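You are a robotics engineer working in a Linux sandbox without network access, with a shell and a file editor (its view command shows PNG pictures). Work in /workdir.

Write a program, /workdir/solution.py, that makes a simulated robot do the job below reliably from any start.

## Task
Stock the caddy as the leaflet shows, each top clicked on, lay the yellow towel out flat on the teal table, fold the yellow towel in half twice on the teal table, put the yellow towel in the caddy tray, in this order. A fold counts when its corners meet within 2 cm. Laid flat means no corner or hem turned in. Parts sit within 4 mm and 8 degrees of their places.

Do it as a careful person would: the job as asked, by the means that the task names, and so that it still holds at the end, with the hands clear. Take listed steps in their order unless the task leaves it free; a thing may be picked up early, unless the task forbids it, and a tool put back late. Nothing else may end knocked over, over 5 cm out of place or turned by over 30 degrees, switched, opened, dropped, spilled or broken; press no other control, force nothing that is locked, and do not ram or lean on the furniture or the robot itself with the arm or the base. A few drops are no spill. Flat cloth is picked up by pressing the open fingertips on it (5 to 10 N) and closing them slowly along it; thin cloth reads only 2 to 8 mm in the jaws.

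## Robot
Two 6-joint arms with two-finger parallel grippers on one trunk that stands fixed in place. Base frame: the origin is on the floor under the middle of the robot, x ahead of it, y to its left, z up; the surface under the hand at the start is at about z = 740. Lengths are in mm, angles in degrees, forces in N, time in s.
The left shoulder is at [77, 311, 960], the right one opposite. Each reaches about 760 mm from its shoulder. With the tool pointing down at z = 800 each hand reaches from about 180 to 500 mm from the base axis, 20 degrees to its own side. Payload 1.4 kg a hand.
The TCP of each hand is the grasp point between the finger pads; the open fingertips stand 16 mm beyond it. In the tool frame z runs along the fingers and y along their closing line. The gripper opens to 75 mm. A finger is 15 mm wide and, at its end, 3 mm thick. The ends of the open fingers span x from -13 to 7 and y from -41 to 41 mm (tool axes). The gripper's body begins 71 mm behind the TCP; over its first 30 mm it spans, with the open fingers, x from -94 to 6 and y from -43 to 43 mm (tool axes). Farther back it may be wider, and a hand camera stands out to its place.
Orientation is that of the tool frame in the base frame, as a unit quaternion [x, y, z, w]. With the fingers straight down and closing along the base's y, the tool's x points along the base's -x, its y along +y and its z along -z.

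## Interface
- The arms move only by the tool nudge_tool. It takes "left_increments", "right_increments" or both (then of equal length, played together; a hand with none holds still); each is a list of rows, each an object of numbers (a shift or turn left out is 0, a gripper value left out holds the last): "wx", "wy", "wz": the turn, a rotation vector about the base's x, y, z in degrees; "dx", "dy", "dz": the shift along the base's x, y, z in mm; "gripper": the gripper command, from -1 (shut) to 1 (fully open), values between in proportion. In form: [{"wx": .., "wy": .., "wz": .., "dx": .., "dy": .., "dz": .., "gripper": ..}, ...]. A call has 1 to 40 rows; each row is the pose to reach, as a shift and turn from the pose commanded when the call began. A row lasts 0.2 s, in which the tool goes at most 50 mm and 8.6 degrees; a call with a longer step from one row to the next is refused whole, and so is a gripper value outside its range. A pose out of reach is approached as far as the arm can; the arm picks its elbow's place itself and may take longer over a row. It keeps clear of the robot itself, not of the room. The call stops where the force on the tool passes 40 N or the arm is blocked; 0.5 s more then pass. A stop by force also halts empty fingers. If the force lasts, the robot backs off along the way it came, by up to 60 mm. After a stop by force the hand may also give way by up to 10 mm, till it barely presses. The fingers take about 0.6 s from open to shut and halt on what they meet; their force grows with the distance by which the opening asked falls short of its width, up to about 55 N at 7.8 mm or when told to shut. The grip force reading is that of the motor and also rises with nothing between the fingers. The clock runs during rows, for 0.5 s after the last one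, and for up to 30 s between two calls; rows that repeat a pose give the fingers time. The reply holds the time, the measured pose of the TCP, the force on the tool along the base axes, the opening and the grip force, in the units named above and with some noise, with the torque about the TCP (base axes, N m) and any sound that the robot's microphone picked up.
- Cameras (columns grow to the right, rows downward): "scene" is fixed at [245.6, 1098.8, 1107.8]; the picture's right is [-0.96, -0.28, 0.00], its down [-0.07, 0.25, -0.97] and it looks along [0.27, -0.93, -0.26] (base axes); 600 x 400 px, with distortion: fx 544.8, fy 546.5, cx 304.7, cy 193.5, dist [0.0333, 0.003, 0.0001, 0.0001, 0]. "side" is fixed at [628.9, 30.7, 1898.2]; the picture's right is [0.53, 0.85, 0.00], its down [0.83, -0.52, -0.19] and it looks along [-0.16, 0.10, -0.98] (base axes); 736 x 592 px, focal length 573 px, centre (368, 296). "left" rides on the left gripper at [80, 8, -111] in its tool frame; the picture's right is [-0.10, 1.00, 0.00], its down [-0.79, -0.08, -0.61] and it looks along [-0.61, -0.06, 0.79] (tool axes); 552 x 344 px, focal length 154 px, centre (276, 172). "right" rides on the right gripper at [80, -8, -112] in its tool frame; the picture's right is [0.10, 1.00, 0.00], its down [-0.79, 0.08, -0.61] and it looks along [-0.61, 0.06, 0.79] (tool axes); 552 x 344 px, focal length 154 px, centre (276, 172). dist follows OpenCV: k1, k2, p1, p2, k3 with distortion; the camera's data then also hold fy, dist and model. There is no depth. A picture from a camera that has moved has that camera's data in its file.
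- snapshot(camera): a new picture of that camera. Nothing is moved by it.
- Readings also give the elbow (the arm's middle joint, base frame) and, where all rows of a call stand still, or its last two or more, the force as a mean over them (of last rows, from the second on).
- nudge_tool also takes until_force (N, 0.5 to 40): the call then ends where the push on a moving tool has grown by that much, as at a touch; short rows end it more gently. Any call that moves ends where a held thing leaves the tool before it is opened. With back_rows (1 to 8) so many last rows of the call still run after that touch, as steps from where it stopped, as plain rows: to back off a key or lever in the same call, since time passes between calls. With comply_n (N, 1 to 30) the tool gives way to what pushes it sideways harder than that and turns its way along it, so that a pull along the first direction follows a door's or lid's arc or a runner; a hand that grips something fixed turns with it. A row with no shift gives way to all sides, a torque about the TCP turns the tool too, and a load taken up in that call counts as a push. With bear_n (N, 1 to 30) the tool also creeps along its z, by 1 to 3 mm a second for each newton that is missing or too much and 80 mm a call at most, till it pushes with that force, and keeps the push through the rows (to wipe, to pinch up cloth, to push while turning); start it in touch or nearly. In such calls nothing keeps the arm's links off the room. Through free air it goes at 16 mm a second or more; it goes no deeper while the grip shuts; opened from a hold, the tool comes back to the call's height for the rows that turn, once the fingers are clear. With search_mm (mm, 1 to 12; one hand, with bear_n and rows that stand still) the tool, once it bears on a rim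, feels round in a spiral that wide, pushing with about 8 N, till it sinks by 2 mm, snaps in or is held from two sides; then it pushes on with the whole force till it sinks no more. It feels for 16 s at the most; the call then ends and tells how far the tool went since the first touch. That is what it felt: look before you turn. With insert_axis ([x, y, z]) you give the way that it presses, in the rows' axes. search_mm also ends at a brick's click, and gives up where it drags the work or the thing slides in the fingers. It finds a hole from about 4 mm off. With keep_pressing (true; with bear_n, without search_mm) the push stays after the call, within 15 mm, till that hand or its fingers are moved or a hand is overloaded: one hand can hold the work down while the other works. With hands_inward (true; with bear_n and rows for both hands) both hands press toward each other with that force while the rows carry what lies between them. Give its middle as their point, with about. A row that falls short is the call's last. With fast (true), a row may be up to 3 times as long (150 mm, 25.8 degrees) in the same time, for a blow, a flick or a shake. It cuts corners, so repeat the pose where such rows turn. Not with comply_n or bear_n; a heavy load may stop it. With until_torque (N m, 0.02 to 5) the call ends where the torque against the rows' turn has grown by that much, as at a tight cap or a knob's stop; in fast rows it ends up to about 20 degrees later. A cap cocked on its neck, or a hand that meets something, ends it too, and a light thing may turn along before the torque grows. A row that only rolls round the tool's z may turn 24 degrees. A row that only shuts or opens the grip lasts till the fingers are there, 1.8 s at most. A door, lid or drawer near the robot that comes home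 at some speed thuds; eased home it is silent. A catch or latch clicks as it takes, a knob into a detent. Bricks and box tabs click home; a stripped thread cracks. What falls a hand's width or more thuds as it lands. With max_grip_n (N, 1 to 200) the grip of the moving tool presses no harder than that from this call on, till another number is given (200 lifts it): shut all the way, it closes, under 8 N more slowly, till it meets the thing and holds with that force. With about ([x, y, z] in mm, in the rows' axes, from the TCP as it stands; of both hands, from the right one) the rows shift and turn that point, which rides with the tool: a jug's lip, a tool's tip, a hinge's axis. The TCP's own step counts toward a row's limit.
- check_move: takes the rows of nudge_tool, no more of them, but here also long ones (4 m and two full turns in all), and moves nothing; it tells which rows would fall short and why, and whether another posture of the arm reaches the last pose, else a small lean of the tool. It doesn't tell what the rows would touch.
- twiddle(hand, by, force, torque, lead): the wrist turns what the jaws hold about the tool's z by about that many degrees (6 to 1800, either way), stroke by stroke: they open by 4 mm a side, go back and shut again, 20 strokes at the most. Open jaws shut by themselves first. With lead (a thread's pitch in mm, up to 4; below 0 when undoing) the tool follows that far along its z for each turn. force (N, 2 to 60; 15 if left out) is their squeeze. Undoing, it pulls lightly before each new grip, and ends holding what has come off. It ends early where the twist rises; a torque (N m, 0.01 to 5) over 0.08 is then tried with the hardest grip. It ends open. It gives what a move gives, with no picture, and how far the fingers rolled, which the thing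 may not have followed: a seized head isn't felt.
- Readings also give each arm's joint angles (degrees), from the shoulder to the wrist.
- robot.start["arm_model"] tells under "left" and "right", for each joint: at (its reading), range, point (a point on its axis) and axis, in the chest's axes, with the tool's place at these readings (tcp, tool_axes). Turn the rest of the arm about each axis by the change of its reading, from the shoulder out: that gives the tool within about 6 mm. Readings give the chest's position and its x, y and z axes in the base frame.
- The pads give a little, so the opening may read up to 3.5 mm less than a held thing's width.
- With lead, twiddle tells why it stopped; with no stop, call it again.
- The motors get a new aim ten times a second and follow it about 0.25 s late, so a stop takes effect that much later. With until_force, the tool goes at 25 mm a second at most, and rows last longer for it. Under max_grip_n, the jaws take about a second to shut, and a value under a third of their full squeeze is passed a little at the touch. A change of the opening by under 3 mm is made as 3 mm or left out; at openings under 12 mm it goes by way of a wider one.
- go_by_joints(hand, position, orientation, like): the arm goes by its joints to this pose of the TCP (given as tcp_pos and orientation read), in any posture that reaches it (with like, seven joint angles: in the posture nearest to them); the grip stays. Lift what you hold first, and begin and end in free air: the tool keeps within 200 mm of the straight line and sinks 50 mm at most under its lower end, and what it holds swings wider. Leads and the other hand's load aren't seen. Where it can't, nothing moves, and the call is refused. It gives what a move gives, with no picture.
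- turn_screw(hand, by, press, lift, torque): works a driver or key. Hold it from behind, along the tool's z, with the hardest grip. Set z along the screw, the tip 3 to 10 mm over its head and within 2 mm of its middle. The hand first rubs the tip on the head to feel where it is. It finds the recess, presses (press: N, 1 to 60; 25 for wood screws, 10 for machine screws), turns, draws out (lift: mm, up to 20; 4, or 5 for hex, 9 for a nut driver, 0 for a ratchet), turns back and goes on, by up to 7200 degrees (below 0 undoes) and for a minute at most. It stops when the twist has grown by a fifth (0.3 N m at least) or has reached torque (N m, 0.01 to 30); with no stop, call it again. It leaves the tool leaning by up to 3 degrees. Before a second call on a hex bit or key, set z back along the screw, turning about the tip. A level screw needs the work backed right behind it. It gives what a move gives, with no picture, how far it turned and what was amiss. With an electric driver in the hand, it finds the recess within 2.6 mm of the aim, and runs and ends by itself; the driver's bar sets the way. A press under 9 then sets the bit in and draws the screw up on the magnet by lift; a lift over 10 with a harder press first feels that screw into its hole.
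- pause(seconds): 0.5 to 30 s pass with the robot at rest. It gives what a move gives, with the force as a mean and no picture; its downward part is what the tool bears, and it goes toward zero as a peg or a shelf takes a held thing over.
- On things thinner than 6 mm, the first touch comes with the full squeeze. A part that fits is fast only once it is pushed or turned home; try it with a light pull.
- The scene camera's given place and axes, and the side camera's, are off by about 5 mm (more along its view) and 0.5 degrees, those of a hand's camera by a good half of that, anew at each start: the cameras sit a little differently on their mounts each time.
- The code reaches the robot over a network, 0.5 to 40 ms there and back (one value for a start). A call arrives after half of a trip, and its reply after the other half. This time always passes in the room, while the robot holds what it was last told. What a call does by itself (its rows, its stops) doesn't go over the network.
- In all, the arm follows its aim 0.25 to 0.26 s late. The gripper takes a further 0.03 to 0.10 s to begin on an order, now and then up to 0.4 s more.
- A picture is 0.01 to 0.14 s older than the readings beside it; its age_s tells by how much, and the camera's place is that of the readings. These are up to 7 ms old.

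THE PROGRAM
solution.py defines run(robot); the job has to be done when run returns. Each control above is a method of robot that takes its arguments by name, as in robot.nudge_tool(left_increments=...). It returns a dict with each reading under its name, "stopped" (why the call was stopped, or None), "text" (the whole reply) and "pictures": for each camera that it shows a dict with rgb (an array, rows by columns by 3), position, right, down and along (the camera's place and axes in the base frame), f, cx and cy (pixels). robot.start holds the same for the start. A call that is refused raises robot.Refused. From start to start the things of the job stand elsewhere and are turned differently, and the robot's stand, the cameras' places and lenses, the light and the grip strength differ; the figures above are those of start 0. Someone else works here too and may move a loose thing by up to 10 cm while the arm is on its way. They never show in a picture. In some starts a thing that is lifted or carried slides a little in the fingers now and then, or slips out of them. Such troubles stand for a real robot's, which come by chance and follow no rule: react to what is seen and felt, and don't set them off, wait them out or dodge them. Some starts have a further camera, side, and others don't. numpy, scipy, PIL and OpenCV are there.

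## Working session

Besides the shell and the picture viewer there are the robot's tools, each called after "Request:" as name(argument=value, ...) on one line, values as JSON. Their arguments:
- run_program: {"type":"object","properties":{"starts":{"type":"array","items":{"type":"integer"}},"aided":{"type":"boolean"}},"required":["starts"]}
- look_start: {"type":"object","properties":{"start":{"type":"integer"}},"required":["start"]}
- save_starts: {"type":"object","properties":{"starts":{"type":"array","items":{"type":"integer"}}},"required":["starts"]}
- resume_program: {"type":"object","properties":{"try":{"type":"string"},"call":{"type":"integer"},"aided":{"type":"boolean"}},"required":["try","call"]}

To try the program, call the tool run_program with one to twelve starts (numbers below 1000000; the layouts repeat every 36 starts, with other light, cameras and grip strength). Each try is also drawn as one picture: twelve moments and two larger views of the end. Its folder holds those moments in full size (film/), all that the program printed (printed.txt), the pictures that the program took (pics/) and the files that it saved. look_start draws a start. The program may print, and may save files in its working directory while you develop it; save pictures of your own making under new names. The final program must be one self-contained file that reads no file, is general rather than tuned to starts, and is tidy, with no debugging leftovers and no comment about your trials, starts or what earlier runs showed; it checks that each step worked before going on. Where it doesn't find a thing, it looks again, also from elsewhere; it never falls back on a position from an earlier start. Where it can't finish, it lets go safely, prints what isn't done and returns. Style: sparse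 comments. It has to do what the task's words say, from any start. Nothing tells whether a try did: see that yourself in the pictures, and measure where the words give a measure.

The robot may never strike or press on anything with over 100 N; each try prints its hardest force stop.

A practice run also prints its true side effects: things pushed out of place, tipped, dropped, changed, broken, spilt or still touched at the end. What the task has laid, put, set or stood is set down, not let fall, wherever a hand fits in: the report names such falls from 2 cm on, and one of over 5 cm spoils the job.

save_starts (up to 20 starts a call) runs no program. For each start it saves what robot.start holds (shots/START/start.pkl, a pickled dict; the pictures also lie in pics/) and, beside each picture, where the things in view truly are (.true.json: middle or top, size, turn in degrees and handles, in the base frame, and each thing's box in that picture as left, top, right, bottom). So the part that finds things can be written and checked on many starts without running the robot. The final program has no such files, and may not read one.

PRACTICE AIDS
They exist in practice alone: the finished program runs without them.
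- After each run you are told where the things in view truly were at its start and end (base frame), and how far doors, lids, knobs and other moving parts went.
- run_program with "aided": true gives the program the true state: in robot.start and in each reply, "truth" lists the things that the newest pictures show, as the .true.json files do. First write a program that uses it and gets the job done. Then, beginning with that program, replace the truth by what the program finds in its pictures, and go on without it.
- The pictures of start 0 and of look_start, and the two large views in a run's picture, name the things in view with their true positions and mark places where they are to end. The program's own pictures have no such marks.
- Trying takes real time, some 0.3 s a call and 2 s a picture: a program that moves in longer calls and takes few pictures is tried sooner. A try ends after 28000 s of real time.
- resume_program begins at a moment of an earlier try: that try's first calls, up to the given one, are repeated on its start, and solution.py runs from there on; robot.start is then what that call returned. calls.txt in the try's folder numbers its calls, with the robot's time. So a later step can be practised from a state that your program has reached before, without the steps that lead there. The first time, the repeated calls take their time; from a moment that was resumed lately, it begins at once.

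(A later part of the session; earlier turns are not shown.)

```bash
cd /workdir; ls src; wc -l src/*.py; cat src/j_fold.py
```

```text
a_base.py
b_view.py
c_scene.py
d_parts.py
e_motion.py
f_look.py
g_stock.py
h_shape.py
i_towel.py
j_fold.py
y_main.py
z_dev.py
   214 src/a_base.py
   242 src/b_view.py
   280 src/c_scene.py
   280 src/d_parts.py
   210 src/e_motion.py
   223 src/f_look.py
   300 src/g_stock.py
   157 src/h_shape.py
   278 src/i_towel.py
   397 src/j_fold.py
    15 src/y_main.py
   136 src/z_dev.py
  2732 total


class Folder(Handler):
    """Lays the towel flat, folds it twice and puts it in the tray."""

    SHORT = 16.0
    # The fingertips' x, y and height from the tray's middle, and the hand's lean and tilt.
    STOWING = [(55, -55, 270, 5, 15), (55, -74, 195, 5, 15), (15, -78, 160, 5, 10), (-35, -78, 125, 5, 5), (-48, -61, 103, 12, 0),
               (-48, -18, 85, 25, -5), (-48, 22, 55, 37, -5), (-48, 45, 24, 39, -5)]

    def __init__(self, cell):
        super().__init__(cell)
        self.dropped, self.near_misses = np.zeros((0, 2)), 0

    def run(self):
        folds, tries = 0, 0
        for count in range(40):
            if count > 15: break  #dev
            checkpoint(self, "pass")  #dev
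            self.look(160 if folds else 200)
            tries += 1
            if self.is_flat() and self.fold_once():
                folds, tries, self.near_misses = 1, 0, 0
            elif folds and tries < 6 and self.is_folded(1):
                if not self.draw_aside():
                    folds = 2
                    self.fold_again()
            elif folds == 2 and tries < 9 and self.is_folded(2):
                if self.stow() and self.is_stowed():
                    return
            else:
                folds = 0
                if not (self.is_folded(1, 35) or self.is_folded(2, 35)) or not self.peel():
                    self.improve()
        raise Failure("the towel would not come out right")

    def bounds(self):
        """How far left the towel may lie, and the x of its far hem when it is laid out."""
        far = max(self.cell.near_edge() + Shape.SIDE + 24, 600.0)
        limit = min(self.scene.caddy.world([[-113, -148, 0], [113, -148, 0]])[:, 1].min() - 45, 100)
        while self.scene.leaflet and self.scene.leaflet.gap(at_height((far - 20, limit), 0)) < 75:
            limit -= 5
        return limit, far

    def is_flat(self):
        quad, sides, stray = self.shape.measure()
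        note("flat?", sides, "stray", stray, "area", self.shape.area / Shape.SIDE ** 2, quad and np.array([c.angle for c in quad]))  #dev
        return np.abs(sides - 328).max() < 18 and stray < 12.5 and self.shape.area > 0.955 * Shape.SIDE ** 2

    def is_folded(self, folds, slack=0):
        """Whether the outline is that of the towel folded so often; layers that miss each other make it larger."""
        box = np.array([corner.xy for corner in self.shape.box()])
        sides = np.sort(norm(box[:2] - box[1:3], axis=1))
        note("folded?", folds, sides, "fill %.3f" % (self.shape.area / sides.prod())) if not slack else None  #dev
        return (np.abs(sides - ((168, 337) if folds == 1 else (168, 177))) < np.add(slack, (13, 15))).all() and (
            self.shape.area > (0.91 - slack / 300) * sides.prod())

    def promise(self, a, b):
        """How likely two corners of the outline are the ends of one hem, and a hem that wasn't just tried."""
        count, distance = len(self.shape.outline), norm(a.xy - b.xy)
        rim = Shape.STEP * min((a.index - b.index) % count, (b.index - a.index) % count)
        straight = np.exp(-((distance - Shape.SIDE) / 20) ** 2 - ((rim - distance) / 20) ** 2)
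        again = all((norm(self.dropped - corner.xy, axis=1) < 70).any() for corner in (a, b))
        return (a.likeness + b.likeness + 0.8 * min(distance / Shape.SIDE, 1) + straight * a.likeness * b.likeness
                - max(rim - Shape.SIDE - 30, 0) / 150 - max(distance - Shape.SIDE - 15, 0) / 40 - 0.8 * again)

    def improve(self):
        shape, (limit, far) = self.shape, self.bounds()
        corners = shape.corners(160)
        pairs = sorted(((self.promise(*two), two) for two in itertools.combinations(corners, 2)
                        if norm(two[0].xy - two[1].xy) > 120), key=lambda item: -item[0])
        shift = np.array([far - 170 - shape.centre[0], limit - shape.outline[:, 1].max()])
        options = []
        for promise, two in pairs[:6]:
            if options and promise < max(option[0] for option in options):
                break
            left, right = sorted(two, key=lambda corner: -corner.xy[1])
            if left.xy[1] - right.xy[1] > max(0.34 * norm(left.xy - right.xy), 90):
                cost, grips = self.pair((left, right), bearing(left.xy - right.xy) - 90)
                note("pair", promise, left.xy, right.xy, cost)  #dev
                if grips:
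                    options.append((promise - cost / 100 - 0.15 * (not self.trails(grips)), grips))
        merit, grips = max(options, key=lambda option: option[0], default=(-9, None))
        self.dropped = np.zeros((0, 2))
        if grips and merit > pairs[0][0] - 0.6:
            self.hang_out(grips)
        elif norm(shift) > 60:
            self.drag(sorted(corners, key=lambda corner: 0.5 * max(corner.angle - 100, 0) - corner.xy @ unit(shift)), shift)
        elif grips:
            self.hang_out(grips)
        else:
            arm, grip = self.take_any(sorted(corners, key=lambda corner: -corner.likeness))
            if grip:
                self.spill(arm, grip)

    def take_any(self, corners, shift=0.0):
        """Pinches the first of these corners that a hand reaches."""
        for corner in corners:
            options = [(cost + norm(corner.xy + shift - arm.model.base[:2]) / 20, arm, grip) for arm in self.cell.arms
                       for cost, grip in self.grips(arm, corner, corner.bite, 0.8 * (corner.angle > 125))[:1]]
            if options:
                cost, arm, grip = min(options, key=lambda option: option[0])
                return arm, self.take_one(arm, [(cost, grip)])
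        raise Failure("the towel is out of reach")

    def drag(self, corners, shift):
        arm, grip = self.take_any(corners, shift)
        note("drag", arm.side, grip and grip.xy, shift)  #dev
        if grip:
            end = grip.xy + shift
            self.steer({arm: [(xy, 18, grip.yaw) for xy in line(grip.anchor, end, 5)[1:]] + [(end, 7, grip.yaw)]})
            self.let_go({arm: -grip.corner.inward})
            self.last = self.last + shift

    def peel(self):
        """Opens a folded towel: skims it lower and lower till the uppermost corner is caught, and hangs it by that."""
        corner = self.loose_corner(self.shape)
        options = self.grips(self.right, corner, 40, 0.6)
        for level in (22, 16, 9, 5)[2 * (self.shape.area > 0.4 * Shape.SIDE ** 2):]:
            note("peel", level)  #dev
            grip = self.take_one(self.right, [(cost, grip.at(corner.xy, level)) for cost, grip in options[:1]])
            if grip:
                self.spill(self.right, grip)
                return True
        return False

    def spill(self, arm, grip):
        """Lifts the towel with one hand till it hangs free, and trails it down onto the table."""
        limit, far = self.bounds()
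        start, end = np.array([(far - 200, limit - 165 - 110 * arm.sign), (far - 200, limit - 165 + 130 * arm.sign)])
        places = [(grip.xy, 200), (grip.xy, 350), (grip.xy, 460), (start, 460), (start, 350)]
        places += [(xy, height) for xy, height in zip(line(start, end, 5)[1:], (260, 170, 80, 8))]
        if self.steer({arm: [(xy, height, grip.yaw) for xy, height in places]}):
            self.let_go({arm: unit(end - start)}, 15)
        else:
            self.abandon([arm])
        self.last = (start + end) / 2

    def trails(self, grips):
        """Whether the cloth lies on the robot's side of the hands, once these are side by side."""
        left, right = grips[self.left].corner, grips[self.right].corner
        return cross(left.xy - right.xy, left.inward + right.inward) > 0

    def hang_out(self, grips):
        """Lifts the towel with both hands, draws it taut between them and drags it down onto the table.

        A curled hem tucks itself under each time, so where little is amiss every third drag goes the other way.
        """
        grips = self.take(grips)
        if grips is None:
            return
        self.near_misses = (self.near_misses + 1) * (self.shape.area > 0.85 * Shape.SIDE ** 2)
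        left, right = grips[self.left].anchor, grips[self.right].anchor
        middle, span, across = (left + right) / 2, norm(left - right), bearing(left - right)
        turned, (limit, far) = wrap(90 - across), self.bounds()

        def places(stations):
            return {arm: [(np.array(centre) + arm.sign * width / 2 * heading(across + share * turned), height,
                           grips[arm].yaw + share * turned) for centre, width, height, share in stations] for arm in grips}

        top = np.array([far - 290, limit - Shape.SIDE / 2])
        rise = [(middle + t * (top - middle), span, height, t) for t, height in ((0, 60), (0.25, 170), (0.6, 290), (1, 370))]
        good = self.steer(places(rise), 28)
        for _ in range(9):
            if not good:
                break
            asked = span + 22
            top[1] = limit - 20 - max(asked, 290) / 2
            good = self.steer(places([(top, asked, 370, 1)]), 12, 2)
            span = norm(self.tip(self.left) - self.tip(self.right))
            if span < asked - 9:
                break
        note("stretch", asked, span, self.left.force, self.right.force) if good else None  #dev
        held(self, grips, "taut")  #dev
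        y, drop = top[1], 325 if span < 360 else 255
        contrary = self.near_misses > 0 and self.near_misses % 3 == 0
        way = 1 if span < 360 and self.trails(grips) != contrary else -1
        start, end = (max(far - 410, 215), far - 22) if way > 0 else (far - 270 + drop, far - 318)
        stations = [((start, y), span, drop + 12, 1)]
        stations += [((x, y), span, height, 1) for x, height in line((start, drop + 12), (end - 35 * way, 25), 7)[1:]]
        note("lay", way, start, end)  #dev
        if good and self.steer(places(stations[:1]), 22, 3) and self.steer(places(stations[1:] + [((end, y), span, 7, 1)]), 20):
            held(self, grips, "laid")  #dev
            self.dropped = np.array([self.tip(arm)[:2] for arm in grips])
            self.let_go({arm: unit(np.array([way * (span < 360), arm.sign])) for arm in grips}, 18)
            self.last = np.array([end - way * drop * 0.45, y])
        else:
            self.abandon(grips)

    @staticmethod
    def arch(rim, anchor, goal, height):
        """The way of a fold that lays the rim onto the goal, and the fingertips' path as (progress, xy, height)."""
        way = unit(goal - rim)
        end = anchor + 2 * ((rim + goal) / 2 - anchor) @ way * way
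        apex = 0.42 * norm(end - anchor)
        return way, [(t, anchor + t * (end - anchor), max(rise * apex, height))
                     for t, rise in ((0.1, 0.3), (0.3, 0.72), (0.45, 1), (0.55, 1), (0.75, 0.65), (0.95, 0.25), (1, 0))]

    def turn_over(self, arm, grip, goal):
        """The poses that fold a gripped corner onto the goal, and the way that corner then points."""
        way, path = self.arch(grip.corner.xy, grip.anchor, goal, 13)
        twist, options = np.clip(grip.yaw + 2 * wrap(bearing(way) - grip.yaw - 90, 180), -108, 108) - grip.yaw, []
        for share in (1, 0.75, 0.5, 0.25, 0):
            poses = [self.posture(arm, xy, height, grip.yaw + share * twist * min(1.2 * t, 1)) for t, xy, height in path]
            options.append((min(self.room(poses[4:] + [(poses[-1][0] + np.r_[25 * way, -7], poses[-1][1])]), 22), share, poses))
            if options[-1][0] == 22:
                break
        note("arch", arm.side, "twist", twist, share, 0, "end", path[-1][1])  #dev
        return max(options)[2], 2 * (grip.corner.inward @ way) * way - grip.corner.inward

    def fold_once(self):
        """Folds the far hem onto the near one. Returns False where the towel doesn't lie right for that.

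        The upper half is laid a little to the left, as it will be the inner one of the second fold.
        """
        quad = self.shape.quad()
        k = int(np.argmax([quad[k].xy[0] + quad[k - 1].xy[0] for k in range(4)]))
        far, near = (quad[k], quad[k - 1]), np.array([quad[k - 3].xy, quad[k - 2].xy])
        yaw, away = bearing(far[0].xy - far[1].xy) - 90, heading(bearing(near[0] - near[1]) - 90)
        grips = self.pair(far, yaw)[1]
        note("fold plans", yaw, bool(grips), near[:, 0] - self.cell.near_edge())  #dev
        if not grips or abs(yaw) > 15 or near[:, 0].min() < max(self.cell.near_edge() + 8, 230):
            return False
        if self.take(grips):
            ways = self.lay_over(grips, near, away)
            if ways:
                held(self, grips, "over")  #dev
                self.let_go(ways)
                self.last = (self.last + near.mean(0)) / 2
            else:
                self.abandon(grips)
        return True

    def lay_over(self, grips, near, away):
        """Lays the upper half down, and again till the crease is midway, since the pinches take up more or less cloth.

        It is lifted each time, as it would else drag the lower half along, and taken right back where it went too far.
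        Returns the ways the corners point.
        """
        short, dragged = np.full(2, self.SHORT), np.full(2, 2.0)
        back, first = {arm: [] for arm in grips}, 0
        for _ in range(4):
            arches = {arm: self.turn_over(arm, grips[arm], goal + gap * away + [0, 6]) for arm, goal, gap in zip(grips, near, short)}
            if not self.carry({arm: back[arm] + poses[first:] for arm, (poses, _) in arches.items()}, 16, 2):
                return None
            views = [self.snap(arm) for arm in grips]
            hem, crease = edge_beyond(views, near, -away, 5, 25), edge_beyond(views, near + 163 * away, away, 12, 110)
            dragged = np.where(np.isnan(hem), dragged, hem)
            lack = 2 * (np.where(np.isnan(crease), crease[::-1], crease) + dragged) + [8, 0]
            lack = np.where(np.isnan(lack), short, lack)
            note("lay over", short, "hem", hem, "crease", crease, "lack", lack)  #dev
            held(self, [], "laid over")  #dev
            if -11 < lack.min() and lack.max() < 7:
                break
            first = 4 if lack.min() > -11 else 0
            short = short - np.clip(0.8 * lack, -20, 26)
            back = {arm: poses[first:6][::-1] + [grips[arm].pose(14, 0)] * (first == 0) for arm, (poses, _) in arches.items()}
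        return {arm: way for arm, (_, way) in arches.items()}

    @staticmethod
    def ends(shape, aside=0.0):
        """Places on the right and on the left end of the strip, so far from their middles toward its far side."""
        box = shape.box()
        middles = sorted(((a.xy + b.xy) / 2 for a, b in zip(box, box[1:] + box[:1])), key=lambda xy: xy[1])[::3]
        across = heading(bearing(middles[1] - middles[0]) - 90)
        return [Corner(xy + aside * across, [heading(bearing(across) + way * k) for k in (1, 179)])
                for xy, way in zip(middles, (1, -1))]

    def take_end(self, aside):
        options = self.grips(self.right, self.ends(self.shape, aside)[0], 44, 0.99, pile=4.5, tilts=(10, 18, 25, 0))
        return self.take_one(self.right, options, lambda shape: self.ends(shape, aside))

    def draw_aside(self):
        """Draws the strip to where the hands have room for the second fold. Returns False where it lies there."""
        right, left = self.ends(self.shape)
        shift = np.array([395, min(self.scene.caddy.xy[1] - 295, -148)]) - left.xy
        if shift[1] > -18:
            return False
        shift[0] = np.clip(shift[0], shift[1] / 2, -shift[1] / 2)
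        grip = self.take_end(np.clip(120 * cross(left.inward, shift) / (left.inward @ shift), -48, 48))
        note("aside", left.xy, shift, bearing(right.inward))  #dev
        if grip:
            self.last = self.last + shift
            if self.carry({self.right: [tip_pose(grip.anchor + t * shift, 12, grip.attitude(14 + 16 * t)) for t in (0.3, 0.6, 1)]}, 18):
                self.slip_off(self.right, left.inward, opening=32)
            else:
                self.abandon([self.right])
        return True

    def fold_again(self):
        """Folds the strip's right end onto its left one.

        The hand holds it nearer to the loose corners, which would else flop over; the crease is stiffer.
        """
        checkpoint(self, "fold again")  #dev
        pose = self.cell.vantage(self.left, self.ends(self.shape, -25)[1].xy, 170)
        if pose and not self.cell.go(self.left, *pose, OPEN):
            self.views.append(self.snap(self.left))
            self.shape = Shape(self.views, self.shape.grid)
            show(self, "closer")  #dev
        arm, goal = self.right, self.ends(self.shape, -25)[1].xy
        grip = self.take_end(-25)
        if grip is None:
            return
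        way, path = self.arch(grip.anchor - 29 * grip.corner.inward, grip.anchor, goal + [1, 6], 13)
        poses = [tip_pose(xy, height, grip.attitude(14 - 59 * min(1.2 * t, 1))) for t, xy, height in path]
        note("bends", [int(arm.model.bend(*pose)) for pose in poses], self.room(poses), "goal", goal, "end", path[-1][1])  #dev
        if not self.carry({arm: poses}, 14):
            return self.abandon([arm])
        held(self, [arm], "over")  #dev
        self.slip_off(arm, way)
        self.last = goal - Shape.SIDE / 4 * way

    @staticmethod
    def loose_corner(shape):
        return max(shape.box(), key=lambda corner: corner.xy[1] - corner.xy[0])

    def left_hem(self, shape):
        """The place on the folded towel's left hems that is next to its loose corners."""
        corner = self.loose_corner(shape)
        inward, hem = sorted(corner.edges, key=lambda edge: edge[1])
        return [Corner(corner.xy + 35 * hem, [heading(bearing(inward) + k) for k in (-89, 89)])]

    def into_tray(self):
        """Poses that sweep the hanging towel into the tray and lay it down from right to left, the same side up."""
        caddy, poses = self.scene.caddy, []
        yaw = np.degrees(caddy.pose[2])
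        for x, y, height, lean, tilt in self.STOWING:
            xy = caddy.world(Caddy.TRAY + np.array([x, y, 0]))[:2]
            options = [tip_pose(xy, height, swung(attitude(yaw, tilt + more), heading(yaw - 90), lean))
                       for more in (0, -4, 5, -8, 10, 15, 20)]
            poses.append(max(options, key=lambda pose: min(self.left.model.bend(*pose), 45) + 4 * min(self.room([pose], 12), 12)))
        if min(self.left.model.bend(*pose) for pose in poses) < 20 or self.room(poses, 12) < 3:
            raise Failure("the tray is out of reach")
        return poses, heading(yaw + 90)

    def stow(self):
        """Lifts the folded towel next to its corners, so that they stay together, and lays it into the tray.

        Returns whether it was lifted.
        """
        checkpoint(self, "stow")  #dev
        arm = self.left
        options = self.grips(arm, self.left_hem(self.shape)[0], 55, 0.99, pile=12, tilts=(10, 16, 22, 28))
        grip = self.take_one(arm, options, self.left_hem)
        if grip is None:
            return False
        lift = [tip_pose(grip.anchor + shift, height, grip.attitude(lean))
                for shift, height, lean in (((8, -8), 70, 38), ((15, -5), 150, 32), ((15, 40), 230, 30))]
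        p, R = self.into_tray()[0][0]
        lift += [self.posture(arm, (x, y), 325, yaw)
                 for x, y, yaw in line([*grip.anchor + [15, 70], grip.yaw], [*p[:2], bearing(R[:, 1]) - 90], 8)]
        if not self.carry({arm: lift + [(p, R)]}, 20, 3):
            self.abandon([arm])
            return True
        self.cell.recheck_caddy(self.snap(arm))
        held(self, [arm], "carried")  #dev
        down, way = self.into_tray()
        note("bends", [int(arm.model.bend(*pose)) for pose in lift + down], self.room(down, 12), bearing(way))  #dev
        self.carry({arm: down}, 14)
        held(self, [arm], "in tray")  #dev
        self.slip_off(arm, way, 1.0)
        return True

    def on_caddy(self):
        """The places on the caddy that the towel covers, counted from the tray's middle, and the area there."""
        caddy = self.scene.caddy
        tray = caddy.world(Caddy.TRAY)[:2]
        self.cell.park(self.right)
        self.views = []
        for shift, turned in (((-20, -10), 0), ((0, 30), -30)):
            pose = self.cell.vantage(self.left, tray + shift, 200, turned)
            if pose and not self.cell.go(self.left, *pose, OPEN):
                self.views.append(self.snap(self.left))
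        grid = Grid(tray - 220, tray + 220, 3)
        yellow, seen = grid.average(self.views, lambda view: view.shade("yellow"), 30, 0.02)
        covered = cv2.morphologyEx(np.uint8((yellow > 0.5 * seen) & (seen > 0.5)), cv2.MORPH_OPEN, disc(2)) > 0
        self.last = tray; show(self, "end")  #dev
        return (caddy.local(grid.points(0)[covered]) - Caddy.TRAY)[:, :2], covered.sum() * grid.step ** 2

    def is_stowed(self):
        """Whether the towel lies folded in the tray. Where it lies there otherwise, it is taken out again."""
        for _ in range(3):
            places, area = self.on_caddy()
            aside = np.abs(places).max(1, initial=0)
            note("stowed?", area ** 0.5, np.percentile(places, [1, 99], axis=0).T if area else "")  #dev
            if 135 ** 2 < area < 198 ** 2 and np.mean(aside < 116) > 0.97:
                return True
            return True  #dev
            if np.sum(aside < 65) < 100:
                break
            xy = self.scene.caddy.world(np.r_[np.median(places[aside < 65], axis=0), 0] + Caddy.TRAY)[:2]
            grip = Grip(Corner(xy + [0, 20], (heading(-45), heading(-135))), 0, 20, 45)
            if not self.cell.go(self.left, *grip.pose(70), grip.opening) and self.shut({self.left: grip}):
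                self.spill(self.left, grip)
                break
        return False
```

```bash
cd /workdir; cat src/i_towel.py
```

```text
def tip_of(R):
    """The way from the TCP to the lowest part of the fingertips."""
    x = np.clip(-1.5 - 40 * R[2, 0], -8, 5)
    return np.r_[(R @ [x, 0, TIP])[:2], min((R @ [edge, 0, TIP])[2] for edge in (-8, 5))]


def tip_pose(xy, height, R):
    return at_height(xy, height) - tip_of(R), R


def toward(R, way):
    """The jaws' closing line on the table, in the sense of that way, and shortened where it runs across it."""
    closing = unit(R[:2, 1])
    return closing * np.clip(2 * closing @ way, -1, 1)


class Grip:
    """A pinch at the cloth's rim: the outer finger sweeps the rim against the inner one, which stays at the anchor.

    On a pile of layers the hand leans by the pile's height, so that the outer finger still reaches the table.
    At a level over the table it doesn't press, and takes only what lies higher.
    """

    PRESS = 7.0

    def __init__(self, corner, yaw, tilt, bite, pile=0.0, level=0.0):
        self.corner, self.yaw, self.tilt, self.pile, self.level = corner, yaw, tilt, pile, level
        self.way, self.aligned = toward(attitude(yaw), corner.inward), abs(heading(yaw + 90) @ corner.inward)
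        self.bite = bite if self.aligned > 0.85 else max(bite, 34.0)
        gap = self.bite + 7
        self.opening = np.hypot(gap, pile)
        self.xy = corner.xy + (self.bite - gap / 2) * corner.inward
        self.anchor = self.xy + gap / 2 * self.way

    def at(self, xy, level=None):
        return Grip(Corner(xy, self.corner.edges), self.yaw, self.tilt, self.bite, self.pile, level or self.level)

    def attitude(self, lean):
        return swung(attitude(self.yaw, self.tilt), unit(self.way), lean)

    def pose(self, height=0.0, opening=None):
        """The tool's pose at that opening, with the outer fingertip at that height."""
        opening = self.opening if opening is None else opening
        lean = np.degrees(np.arcsin(self.pile / max(opening, 19)))
        across, rise = heading(lean)
        height += self.level + (opening / 2 + 3) * rise
        return tip_pose(self.anchor - opening / 2 * across * self.way, height, self.attitude(lean))

    def steps(self):
        """Presses and shuts. On a pile the push helps the outer finger over the table, and eases off under the rim."""
        push = np.r_[0.22 * self.pile * self.way, -self.PRESS] * (self.level == 0)
        steps = [Step(*self.pose(), pace=4), Step(*self.pose(), force=push * UP, rows=3), Step(*self.pose(), force=push * UP, rows=2)]
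        for width, ease in zip([*np.linspace(self.opening, 13, 5)[1:], 0.0], (0, 0.01, 0.03, 0.05, 0.06)):
            steps.append(Step(*self.pose(0, width), width, (1 - ease * self.pile) * push, rows=1 + (width > 0)))
        return steps


class Handler:
    """Looks at the towel, pinches it, carries it and lets it go."""

    def __init__(self, cell):
        self.cell, self.scene, self.rig = cell, cell.scene, cell.rig
        self.left, self.right = cell.arms
        self.shape, self.views = None, []
        self.last = self.scene.towel.corners.mean(0) if self.scene.towel else self.scene.caddy.xy - [0, 500]

    def outlook(self, arm, points, known, sides, other):
        """The free pose from which the camera shows most of what isn't known of the points, and what it adds."""
        (shift, axes), options = arm.model.eye(), []
        for dx, dy, height in itertools.product((-240, -170, -100, -30), sides, (200, 270)):
            spot = np.maximum(points[:, :2].mean(0) + [dx, dy * arm.sign], [215, -700])
            for turned, tilt in itertools.product(range(-90, 91, 30), (-18, 0, 18, 36)):
                p, R = at_height(spot, height), attitude(arm.radial(spot) + turned, tilt)
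                rays = points - p - R @ shift
                u, v, depth = (rays @ R @ axes).T
                sight = (abs(u) < 1.65 * depth) & (abs(v) < depth) & ((abs(u) > 0.75 * depth) | (v < -0.22 * depth))
                gain = sight * ~Trunk.hides(p + R @ shift, rays) * sharpness(rays) ** 2
                options.append((np.exp(-4 * (known + gain)).mean() + abs(turned) / 3000, p, R, gain))
        for _, p, R, gain in sorted(options, key=lambda option: option[0])[:200]:
            if (arm.model.reaches(p, R, 50) and clearance([(p, R)], OPEN, self.scene.obstacles()) > 25
                    and all(apart(arm.model.body(p, R), body) > 50 for body in other)):
                return (p, R), gain
        return None, 0.0

    def views_of(self, xy, sides=(130, 220)):
        """New views of these places on the table, by both hands where they can."""
        points, goals, known = np.c_[xy, np.full(len(xy), TABLE)], {}, 0.0
        first = self.cell.nearest_arm(xy.mean(0))
        for arm in (first, self.cell.other(first)):
            goal, gain = self.outlook(arm, points, known, sides, [hand.model.body(*goals[hand]) for hand in goals])
            known = known + gain
            if goal:
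                goals[arm] = goal
            else:
                self.cell.park(arm)
        if goals:
            self.cell.go_together(goals)
        return [self.snap(arm) for arm in goals]

    def snap(self, arm):
        view = arm.snap()
        self.scene.register(view)
        return view

    def look(self, reach=200):
        """Finds the towel's whole outline."""
        home = self.scene.caddy.xy - [0, 380]
        for xy in (self.last, home, home - [0, 300], home + [150, -150], self.last):
            grid = Grid(xy - 400, xy + 400, 2)
            self.views = self.views_of(xy + Grid((-reach, -reach), (reach + 1, reach + 1), reach / 4).xy.reshape(-1, 2))
            for more in range(3, -1, -1):
                shape = Shape(self.views, grid)
                if shape.area < 6000 or self.scene.caddy.local(at_height(shape.centre, 0))[1] > -Caddy.HALF[1]:
                    break
                self.shape, self.last, self.scene.towel = shape, shape.centre, Heap(shape.outline)
                hidden = shape.hidden()
                hidden = hidden[hidden[:, 0] > self.cell.near_edge() + 8]
                if len(hidden) < 8 or not more:
                    show(self, "shape")  #dev
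                    return shape
                beyond = hidden[::3] + 50 * unit(hidden[::3] - shape.centre)
                self.views += self.views_of(np.r_[hidden[::3], beyond], (-100, 0, 130, 220))
        raise Failure("the towel is not to be found")

    def grips(self, arm, corner, bite, least=0.0, wanted=None, pile=0.0, tilts=(0, 10, 18, 25, 31, 37, 43, 47)):
        """Ways to pinch a corner, as (cost, grip), the cheapest first."""
        radial, found = arm.radial(corner.xy), []
        obstacles = self.scene.obstacles(self.scene.towel)
        if corner.xy[0] < self.cell.near_edge() + 6:
            return []
        for yaw in bearing(corner.inward) + np.arange(0, 360, 15):
            turned, options = wrap(yaw - radial), []
            for tilt in tilts if abs(turned) < 100 and Grip(corner, yaw, 0, bite).aligned >= least else ():
                grip = Grip(corner, radial + turned, tilt, bite, pile)
                bend = arm.model.bend(*grip.pose())
                room = bend > 24 and min(clearance([grip.pose()], grip.opening, obstacles), clearance(
                    [arm.model.command(*grip.pose(), -grip.PRESS * UP)], grip.opening, [Trunk], table=False) - 7)
                if room > 5:
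                    options.append((0.4 * abs(tilt - tilts[0]) + 0.8 * max(52 - bend, 0) + 0.3 * max(25 - room, 0), grip))
                    if bend > 52:
                        break
            if options:
                cost, grip = min(options, key=lambda option: option[0])
                twist = 0 if wanted is None else max(abs(wrap(yaw - wanted)) - 55, 0) / 4
                found.append((cost + abs(turned) / 25 + 25 * max(0.93 - grip.aligned, 0) + twist, grip))
        return sorted(found, key=lambda item: item[0])

    def pair(self, corners, wanted):
        """The best grips of both hands on two corners, and their cost."""
        options = [[(cost, grip, np.vstack([arm.model.body(*grip.pose(height, 0)) for height in (0, 70)]))
                    for cost, grip in self.grips(arm, corner, corner.bite, 0.8 * (corner.angle > 125), wanted)]
                   for arm, corner in zip(self.cell.arms, corners)]
        for left, right in sorted(itertools.product(*options), key=lambda two: two[0][0] + two[1][0]):
            if apart(left[2], right[2]) > 50:
                return left[0] + right[0], {self.left: left[1], self.right: right[1]}
        return np.inf, None

    def approach(self, grips, refine=None):
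        """Brings the open fingers over the grips and looks again. Returns the grips as they are then, or None."""
        goals = {arm: arm.raised(*grip.pose(), TABLE + 100, 0) for arm, grip in grips.items()}
        if None in goals.values() or self.cell.go_together(goals):
            return None
        views = [self.snap(arm) for arm in grips]
        if not all(self.shape.agrees(view, grip.xy) for view, grip in zip(views, grips.values())):
            return None
        shape = Shape(self.views + views, self.shape.grid)
        corners = refine(shape) if refine else shape.corners(165)
        for arm, grip in grips.items():
            nearest = min(corners, key=lambda corner: norm(corner.xy - grip.corner.xy), default=grip.corner)
            note("take", arm.side, "yaw", int(grip.yaw), "tilt", grip.tilt, "al", grip.aligned, "bite", grip.bite, grip.corner.xy, "moved", nearest.xy - grip.corner.xy, "angle", int(nearest.angle), true_corner(self, nearest.xy))  #dev
            grips[arm] = grip.at(nearest.xy) if norm(nearest.xy - grip.corner.xy) < 25 else grip
            arm.trust_readings()
        self.rig.move({arm: [Step(*goals[arm], grip.opening), Step(*grip.pose(14 + grip.pile), pace=14)]
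                       for arm, grip in grips.items()})
        return grips

    def shut(self, grips):
        """Pinches the cloth and lifts it a little; tells whether it is held."""
        for arm in grips:
            arm.trust_readings()
        self.rig.move({arm: grip.steps() for arm, grip in grips.items()}, rest=2)
        note("shut", [(arm.width, arm.pose()[0] - grip.pose(0, 0)[0], arm.force[2]) for arm, grip in grips.items()])  #dev
        self.rig.move({arm: [Step(*grip.pose(0, 0), 0.0, rows=2), Step(*grip.pose(14, 0), pace=7)] for arm, grip in grips.items()})
        held(self, grips, "taken")  #dev
        if self.holds(grips):
            return True
        self.let_go({arm: -grip.corner.inward for arm, grip in grips.items()})
        return False

    def take(self, grips, refine=None):
        """Returns the grips as they were made, or None with the hands empty."""
        grips = self.approach(grips, refine)
        return grips if grips and self.shut(grips) else None

    def take_one(self, arm, options, refine=None):
        self.cell.park(self.cell.other(arm))
        grips = options and self.take({arm: options[0][1]}, refine)
        return grips[arm] if grips else None

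    @staticmethod
    def holds(arms):
        return all(arm.width > 0.4 and arm.asked < 20 for arm in arms)

    def posture(self, arm, xy, height, yaw):
        """The most upright pose that has the fingertips there without stretching the arm."""
        radial, options = arm.radial(xy), []
        upright = attitude(radial + np.clip(wrap(yaw - radial), -104, 104))
        for swing in range(0, int(min(47 + height / 6, 85)), 3):
            pose = tip_pose(xy, height, arm.swung(upright, xy, swing))
            options.append((min(arm.model.bend(*pose), 48), swing, pose))
            if options[-1][0] == 48:
                break
        note("UNREACHED", arm.side, xy, height) if max(option[0] for option in options) < 20 else None  #dev
        return max(options, key=lambda option: option[:2])[2]

    def room(self, poses, opening=34.0):
        return clearance(poses, opening, self.scene.obstacles(self.scene.towel))

    def course(self, arm, places):
        """Poses through (xy, height, yaw) places, with the hand turned aside where it would come near something."""
        options = []
        for aside in (0, 25, -25, 50, -50):
            poses = [self.posture(arm, xy, height, yaw + aside * min(2.5 * (k + 1) / len(places), 1))
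                     for k, (xy, height, yaw) in enumerate(places)]
            options.append((self.room(poses) - abs(aside) / 10, poses))
            if self.room(poses) > 20:
                break
        note("course", arm.side, [round(option[0]) for option in options]) if len(options) > 1 else None  #dev
        return max(options, key=lambda option: option[0])[1]

    def carry(self, courses, pace=22.0, rest=1):
        """Takes the hands through their poses; tells whether the cloth is still held."""
        stopped = self.rig.move({arm: [Step(*pose, pace=pace) for pose in poses] for arm, poses in courses.items()}, rest)
        return self.holds(courses) and not stopped

    def steer(self, paths, pace=22.0, rest=1):
        return self.carry({arm: self.course(arm, places) for arm, places in paths.items()}, pace, rest)

    def tip(self, arm):
        p, R = arm.pose()
        return p + tip_of(R)

    def let_go(self, ways, stroke=0.0, opening=32.0):
        """Opens with the inner finger at rest; that finger then strokes the rim flat, the way the rim points."""
        plans = {}
        for arm, way in ways.items():
            p, R = arm.pose()
            arm.trust_readings()
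            opened = p + np.r_[(opening - arm.width) / 2 * toward(R, way), 1 + opening / 2 * abs(R[2, 1])]
            end = opened + np.r_[stroke * way, 0]
            plans[arm] = [Step(opened, R, opening), Step(opened, R), Step(end, R, pace=6), Step(end + 22 * UP, R, pace=8),
                          Step(*(arm.raised(end, R, end[2] + 70, 0) or (end + 40 * UP, R)), pace=20)]
        self.rig.move(plans, rest=0)

    def slip_off(self, arm, way, slope=0.35, opening=40.0):
        """Lets go with a leaning hand: the upper finger opens, and the lower one is drawn out that way."""
        p, R = arm.pose()
        arm.trust_readings()
        opened = p + (opening - arm.width) / 2 * R[:, 1] * np.sign(R[2, 1])
        out = opened + 32 * np.r_[way, slope]
        arm.move(Step(opened, R, opening, rows=3), Step(opened, R), Step(out, R, pace=6), Step(out + 60 * UP, R, pace=15), rest=0)

    def abandon(self, arms):
        """Lowers what is still held onto the table with one hand, and lets go."""
        note("ABANDON", [(arm.side, arm.width) for arm in arms])  #dev
        holding = [arm for arm in arms if self.holds([arm])][-1:]
        free = {arm: heading(0) for arm in arms if arm not in holding}
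        if free:
            self.let_go(free)
        for arm in holding:
            self.cell.park(self.cell.other(arm))
            tip, yaw = self.tip(arm), bearing(arm.pose()[1][:, 1]) - 90
            xy = np.array([max(tip[0], self.cell.near_edge() + 150), min(tip[1], self.scene.caddy.xy[1] - 280)])
            self.steer({arm: [(xy, max(tip[2] - TABLE, 30), yaw), (xy + [60, 0], 15, yaw)]})
            self.let_go({arm: heading(0)})
            self.last = xy
```

```bash
cd /workdir; cat src/h_shape.py; cat src/y_main.py; cat src/z_dev.py
```

```text
def sharpness(rays):
    """How finely a camera resolves the table at the ends of these rays; 1 from 300 mm straight above."""
    return -300 * rays[..., 2] / (rays ** 2).sum(-1)


def edge_beyond(views, ends, outward, height, scale):
    """How far outward of a line's two ends the views show the cloth's edge, judged from so far along it; else nan."""
    stations, found = line(*ends, 80, 0.01), []
    points = np.dstack([stations[:, None] + np.arange(-28, 48)[:, None] * outward, np.full((80, 76), TABLE + height)])
    for view in views:
        values, seen = view.read(np.dstack([view.warmth(), view.teal]), points)
        cloth, teal = (values[..., 0] > 0.5) & (seen > 0.8), (values[..., 1] > 0.5) & (seen > 0.8)
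        rows, steps = np.nonzero(cloth[:, :-9] & cloth[:, 3:-6] & ~cloth[:, 4:-5] & teal[:, 9:])
        found.append(np.c_[stations[rows], steps - 24.5, sharpness(points[rows, steps] - view.p)])
    found, offsets = np.vstack(found), []
    for end in ends:
        along, values = norm(found[:, :2] - end, axis=1) / scale, found[:, 2]
        J, weights = np.c_[np.ones(len(along)), along], np.exp(-along) * found[:, 3]
        fit = np.array([np.median(values) if len(values) else 0, 0])
        for spread in (12, 6, 3, 3):
            trust = weights / (1 + ((values - J @ fit) / spread) ** 2)
            fit = np.linalg.solve(J.T @ (J * trust[:, None]) + np.diag([1e-6, 0.05 * trust.sum() + 0.1]), J.T @ (trust * values))
        offsets.append(fit[0] if trust.sum() > 0.6 else np.nan)
    return np.array(offsets)


class Shape:
    """The towel's outline on the table, pieced together from several views."""

    SIDE = 332.0
    STEP = 2.0

    def __init__(self, views, grid, height=6.5):
        self.grid, points = grid, grid.points(height)
        total, weight, bare = 0.0, 1e-4, 0.0
        for view in views:
            warm, known = view.warmth(), cv2.dilate(np.maximum(view.teal, view.cloth()), disc(1))
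            values, seen = view.read(np.dstack([warm * known, known, cv2.erode(view.teal, disc(2))]), points)
            under, sure = view.read(np.dstack([warm * known, known]), grid.points(1))
            trust = seen * sharpness(points - view.p) ** 4
            cloth = np.minimum(values[..., 0], 1 - sure * (under[..., 1] - under[..., 0]))
            total, weight = total + trust * cloth, weight + trust * values[..., 1]
            bare = np.maximum(bare, values[..., 2] * (trust > 0.01))
        self.known = weight > 0.01
        self.cover = blur(total / weight * (1 - bare) * self.known, 0.7)
        count, labels, stats, _ = cv2.connectedComponentsWithStats(np.uint8(self.cover > 0.5))
        self.mask = np.zeros(labels.shape, np.uint8)
        self.area, self.outline = 0.0, np.zeros((0, 2))
        if count > 1:
            contours = cv2.findContours(np.uint8(labels == 1 + np.argmax(stats[1:, 4])), cv2.RETR_EXTERNAL,
                                        cv2.CHAIN_APPROX_NONE)[0]
            cv2.drawContours(self.mask, contours, 0, 1, -1)
            self.area = self.mask.sum() * grid.step ** 2
        if self.area > 1500:
            self.outline = self.trace(contours[0][:, 0, ::-1] * grid.step + grid.low)

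    @property
    def centre(self):
        return self.grid.xy[self.mask > 0].mean(0).astype(float)

    def hidden(self):
        """The points of the outline beyond which nothing was seen."""
        sure = cv2.erode(np.float32(self.known), disc(3), borderValue=0)
        return self.outline[sample(sure, self.grid.cells(self.outline) + 0.5) < 0.5]

    def agrees(self, view, xy):
        """Whether a new view shows the towel round that place as it was."""
        points = self.grid.points(3)[norm(self.grid.xy - xy, axis=2) < 110]
        inside = sample(blur(self.mask, 3), self.grid.cells(points[:, :2]) + 0.5)
        (teal, seen), cloth = view.read(view.teal, points), view.read(view.cloth(), points)[0]
        shares = [(seen * part * wrong).sum() / ((seen * part).sum() + 50)
                  for part, wrong in ((inside > 0.95, teal), (inside < 0.05, cloth))]
        note("agrees", np.array(shares) * 100)  #dev
        return shares[0] < 0.1 and shares[1] < 0.3

    def trace(self, cells):
        """The outline, anticlockwise and evenly spaced."""
        if cv2.contourArea(np.float32(cells), True) < 0:
            cells = cells[::-1]
        smooth = sum(np.roll(cells, k, 0) for k in range(-2, 3)) / 5
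        along = unit(np.roll(smooth, -1, 0) - np.roll(smooth, 1, 0))
        outward = np.c_[along[:, 1], -along[:, 0]]
        offsets = np.arange(-4, 5.1, 0.5)
        cover = sample(self.cover, self.grid.cells(smooth[:, None] + offsets[:, None] * outward[:, None]) + 0.5)
        points = smooth + (offsets[0] - 0.25 + 0.5 * (cover > 0.5).sum(1))[:, None] * outward
        points = np.r_[points, points[:1]]
        length = np.r_[0, np.cumsum(norm(np.diff(points, axis=0), axis=1))]
        stations = np.arange(0, length[-1], self.STEP)
        return np.c_[np.interp(stations, length, points[:, 0]), np.interp(stations, length, points[:, 1])]

    def run(self, index, way, longest=340.0):
        """The line along which the outline leaves a corner, and how far it keeps to a line."""
        points = self.outline[(index + way * np.arange(3, int(longest / self.STEP))) % len(self.outline)]
        centre = points[:14].mean(0)
        along = np.linalg.svd(points[:14] - centre)[2][0]
        along *= np.sign(along @ (points[13] - points[0]))
        count = 14
        while count < len(points):
            chord = unit(points[count] - points[0])
            if np.abs((points[:count] - points[0]) @ [chord[1], -chord[0]]).max() > 2.5 + 0.05 * count:
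                break
            count += 1
        return centre, along, self.STEP * (count + 2)

    def corners(self, widest=140.0):
        """The outline's convex corners, anticlockwise."""
        points, found = self.outline, []
        ahead, behind = (unit(np.roll(points, k, 0) - points) for k in (-10, 10))
        angles = np.degrees(np.arctan2(cross(ahead, behind), (ahead * behind).sum(1))) % 360
        least = np.min([np.roll(angles, k) for k in range(-10, 11)], axis=0)
        for index in np.nonzero((angles <= least) & (angles < widest))[0]:
            (a, onward, first), (b, back, second) = self.run(index, 1), self.run(index, -1)
            meet = a + onward * cross(b - a, back) / max(cross(onward, back), 0.1)
            found.append(Corner(meet if norm(meet - points[index]) < 7 else points[index], (onward, back),
                                (first, second), norm(meet - points[index]), index))
        return found

    def quad(self):
        """The four corners that span most of the outline."""
        quads = itertools.combinations(self.corners(), 4)
        return max(quads, key=lambda quad: cv2.contourArea(np.float32([c.xy for c in quad])), default=None)

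    def box(self):
        """The corners of the least rectangle round the outline."""
        points = cv2.boxPoints(cv2.minAreaRect(np.float32(self.outline))).astype(float) if len(self.outline) else []
        return [Corner(points[k - 1], unit(points[[k, k - 2]] - points[k - 1])) for k in range(len(points))]

    def measure(self):
        """The quad, its sides' lengths and how far the outline strays from it."""
        quad = self.quad()
        if quad is None:
            return None, np.zeros(4), np.inf
        points = np.array([corner.xy for corner in quad])
        polygon = np.float32(points)
        stray = max(abs(cv2.pointPolygonTest(polygon, tuple(point), True)) for point in self.outline)
        return quad, norm(np.roll(points, -1, 0) - points, axis=1), stray


class Corner:
    """A corner of the outline, with its two edges, how far they run straight and how much it is rounded off."""

    def __init__(self, xy, edges, lengths=(0, 0), blunt=0.0, index=0):
        self.xy, self.edges, self.lengths, self.blunt, self.index = xy, edges, lengths, blunt, index
        self.inward = unit(edges[0] + edges[1])
        self.angle = np.degrees(np.arccos(np.clip(edges[0] @ edges[1], -1, 1)))

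    @property
    def bite(self):
        """How deep to pinch it: a clean corner needs little, and then comes out of the jaws without creases."""
        return 29.0 if self.likeness > 0.6 and min(self.lengths) > 70 else 36.0

    @property
    def likeness(self):
        """How much it looks like one of the towel's own corners, from 0 to 1."""
        return np.exp(-((self.angle - 88) / 28) ** 2) * (0.6 + 0.4 * min(*self.lengths, 150) / 150)


def run(robot):
    cell, left = Cell(robot), ["stock the caddy", "lay the towel flat, fold it twice and put it in the tray"]
    try:
        cell.survey()
        for worker in (Stocker, Folder):
            worker(cell).run()
            left.pop(0)
    except (Failure, robot.Refused) as failure:
        print("Not done: %s (%s)." % ("; ".join(left), failure))
    try:
        cell.withdraw()
    except (Failure, robot.Refused) as failure:
        print("The hands are not parked (%s)." % failure)


import os, pickle, time, traceback
DEV = {'t0': time.time(), 'log': None, 'n': 0, 'time': 0}
cv2.setNumThreads(1)
np.set_printoptions(precision=1, suppress=True, linewidth=200)


def note(*words):
    text = ' '.join('%.2f' % w if isinstance(w, (float, np.floating)) else str(w) for w in words)
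    print('[%d %.0fs %.0fr]' % (DEV['n'], DEV['time'], time.time() - DEV['t0']), text, file=DEV['log'], flush=True)


def keep(name, rgb):
    if DEV['log'] or DEV.get('dir'):
        cv2.imwrite(os.path.join(DEV.get('dir', '.'), '%04d_%s.png' % (DEV['n'], name)), np.clip(rgb, 0, 255).astype(np.uint8)[..., ::-1])


class Recorder:
    def __init__(self, robot):
        self.robot, self.start, self.Refused = robot, robot.start, robot.Refused
        self.file = open('calls.pkl', 'wb'); DEV['log'] = open('notes.txt', 'w'); self.put('start', {}, robot.start)

    def put(self, name, args, reply):
        r = dict(reply)
        if 'truth' in r: DEV['truth'] = {t['name']: t for t in r['truth']}
        DEV['time'] = r.get('time', DEV['time'])
        r['pictures'] = {k: dict(p, rgb=cv2.imencode('.png', p['rgb'])[1]) for k, p in r.get('pictures', {}).items()}
        pickle.dump((name, args, r), self.file); self.file.flush()

    def __getattr__(self, name):
        def call(**args):
            DEV['n'] += 1
            try: reply = getattr(self.robot, name)(**args)
            except self.Refused as e:
                self.put(name, args, {'refused': str(e)}); note('REFUSED', e); raise
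            self.put(name, args, reply)
            return reply
        return call


_run = globals().get('run')


def run(robot):
    robot = Recorder(robot)
    try: globals().get('trial', _run)(robot)
    except Exception:
        note(traceback.format_exc()); print(traceback.format_exc()[-300:])


def variant(*values):
    try: return values[int(os.getcwd().split('start')[1].split('_')[0]) % len(values)]
    except Exception: return values[0]


NAMES = {'tin': 'wax tin', 'applicator': 'wax applicator', 'bottle': 'polish bottle', 'lid': 'wax tin lid', 'cap': 'polish cap', 'grip': 'applicator grip'}


def _offset(self):
    t = DEV.get('truth', {}).get('waxing caddy')
    if t and self.scene.caddy: DEV['off'] = np.r_[self.scene.caddy.xy - t['centre'][:2], 0]
    return DEV.get('off', np.zeros(3))


def _truth(self, name, foot, view=None, held=False):
    t = DEV.get('truth', {}).get(NAMES[name])
    if not t: return ''
    return 'true-est %s tilt %s' % (np.r_[t['centre'][:2], t['centre'][2] - t['size'][2] / 2] + _offset(self) - foot, t.get('tilt'))


def _report(self, tag):
    s = self.scene
    note(tag, 'caddy', s.caddy.pose, 'off', _offset(self), 'leaflet', s.leaflet and s.leaflet.pose, {k: p.xy for k, p in s.parts.items()})


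Cell.truth, Cell.report = _truth, _report


class _Out(pickle.Pickler):
    def persistent_id(self, obj):
        if isinstance(obj, type) and globals().get(obj.__name__) is obj: return obj.__name__
        if isinstance(obj, Recorder) or type(obj).__name__ == 'Replay': return 'robot'
        if isinstance(obj, np.ndarray) and obj.ndim > 1 and obj.size > 150000: return 'none'


def checkpoint(state, tag=''):
    if DEV['log']:
        with open('state_%04d.pkl' % DEV['n'], 'wb') as f: _Out(f).dump(state)
        note('checkpoint', tag)


def restore(path, robot):
    class In(pickle.Unpickler):
        def persistent_load(self, name): return robot if name == 'robot' else None if name == 'none' else globals()[name]
    DEV['n'] = int(path[-8:-4])
    return In(open(path, 'rb')).load()


def _towel(h):
    t = DEV.get('truth', {}).get('yellow towel')
    return (np.array(t['own_corners']) + _offset(h.cell) - [0, 0, TABLE], t) if t else (None, None)


def true_corner(h, xy):
    c, t = _towel(h)
    if c is None: return ''
    k = int(np.argmin(norm(c[:, :2] - xy, axis=1)))
    return 'true %d at %s' % (k, np.r_[c[k, :2] - xy, c[k, 2]])


def _flat(c): return ' '.join('(%d %d %d)' % tuple(p) for p in c.round())


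def held(h, grips, tag):
    for arm in grips: keep(tag.replace(' ', '') + '_' + arm.side, arm.snap().rgb)
    try: keep(tag.replace(' ', '') + '_scene', h.rig.call('snapshot', camera='scene')['pictures']['scene']['rgb']) if tag in ('taut', 'over', 'carried') else None
    except Exception: pass
    c, t = _towel(h)
    note(tag, [(arm.side, arm.width, (h.tip(arm) - [0, 0, TABLE]).round()) for arm in grips], '' if c is None else _flat(c))


def show(h, tag):
    c, t = _towel(h); s = h.shape
    g = Grid(h.last - 250, h.last + 250, 1.25)
    im = np.ascontiguousarray(np.clip(g.average(h.views, lambda v: v.rgb, 3, 0.001)[0], 0, 255).astype(np.uint8))
    f = lambda p: tuple(np.int32(g.cells(p[:2]) + .5))
    if tag != 'end':
        for p in s.outline: cv2.circle(im, f(p), 0, (255, 0, 0), -1)
        for k in s.corners(160): cv2.putText(im, '%d' % k.angle, f(k.xy - 22 * k.inward + [4, -12]), 0, .4, (0, 0, 0))
    if c is not None:
        for k, p in enumerate(c): cv2.circle(im, f(p), 2, (0, 0, 255), 1); cv2.putText(im, '%d:%d' % (k, p[2]), f(p + [-8 * (k - 1.5), 4, 0]), 0, .35, (255, 255, 255))
        note(tag, _flat(c), 'open', t['lies_open'], 'top', t['top_z'] - TABLE, 'area', s.area / 332 ** 2, 'SPREAD', max(norm((a - b)[:2]) for a in c for b in c))
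    keep(tag, im)
    if c is not None and t['lies_open'] < 0.6 and s.measure()[2] < 25 or tag == 'end':
        with open('views_%04d.pkl' % DEV['n'], 'wb') as f: pickle.dump([(np.uint8(v.rgb), np.uint8(v.clear), v.p, v.R, v.focal, v.centre) for v in h.views] + [[k.xy for k in s.quad() or []], c], f)
```

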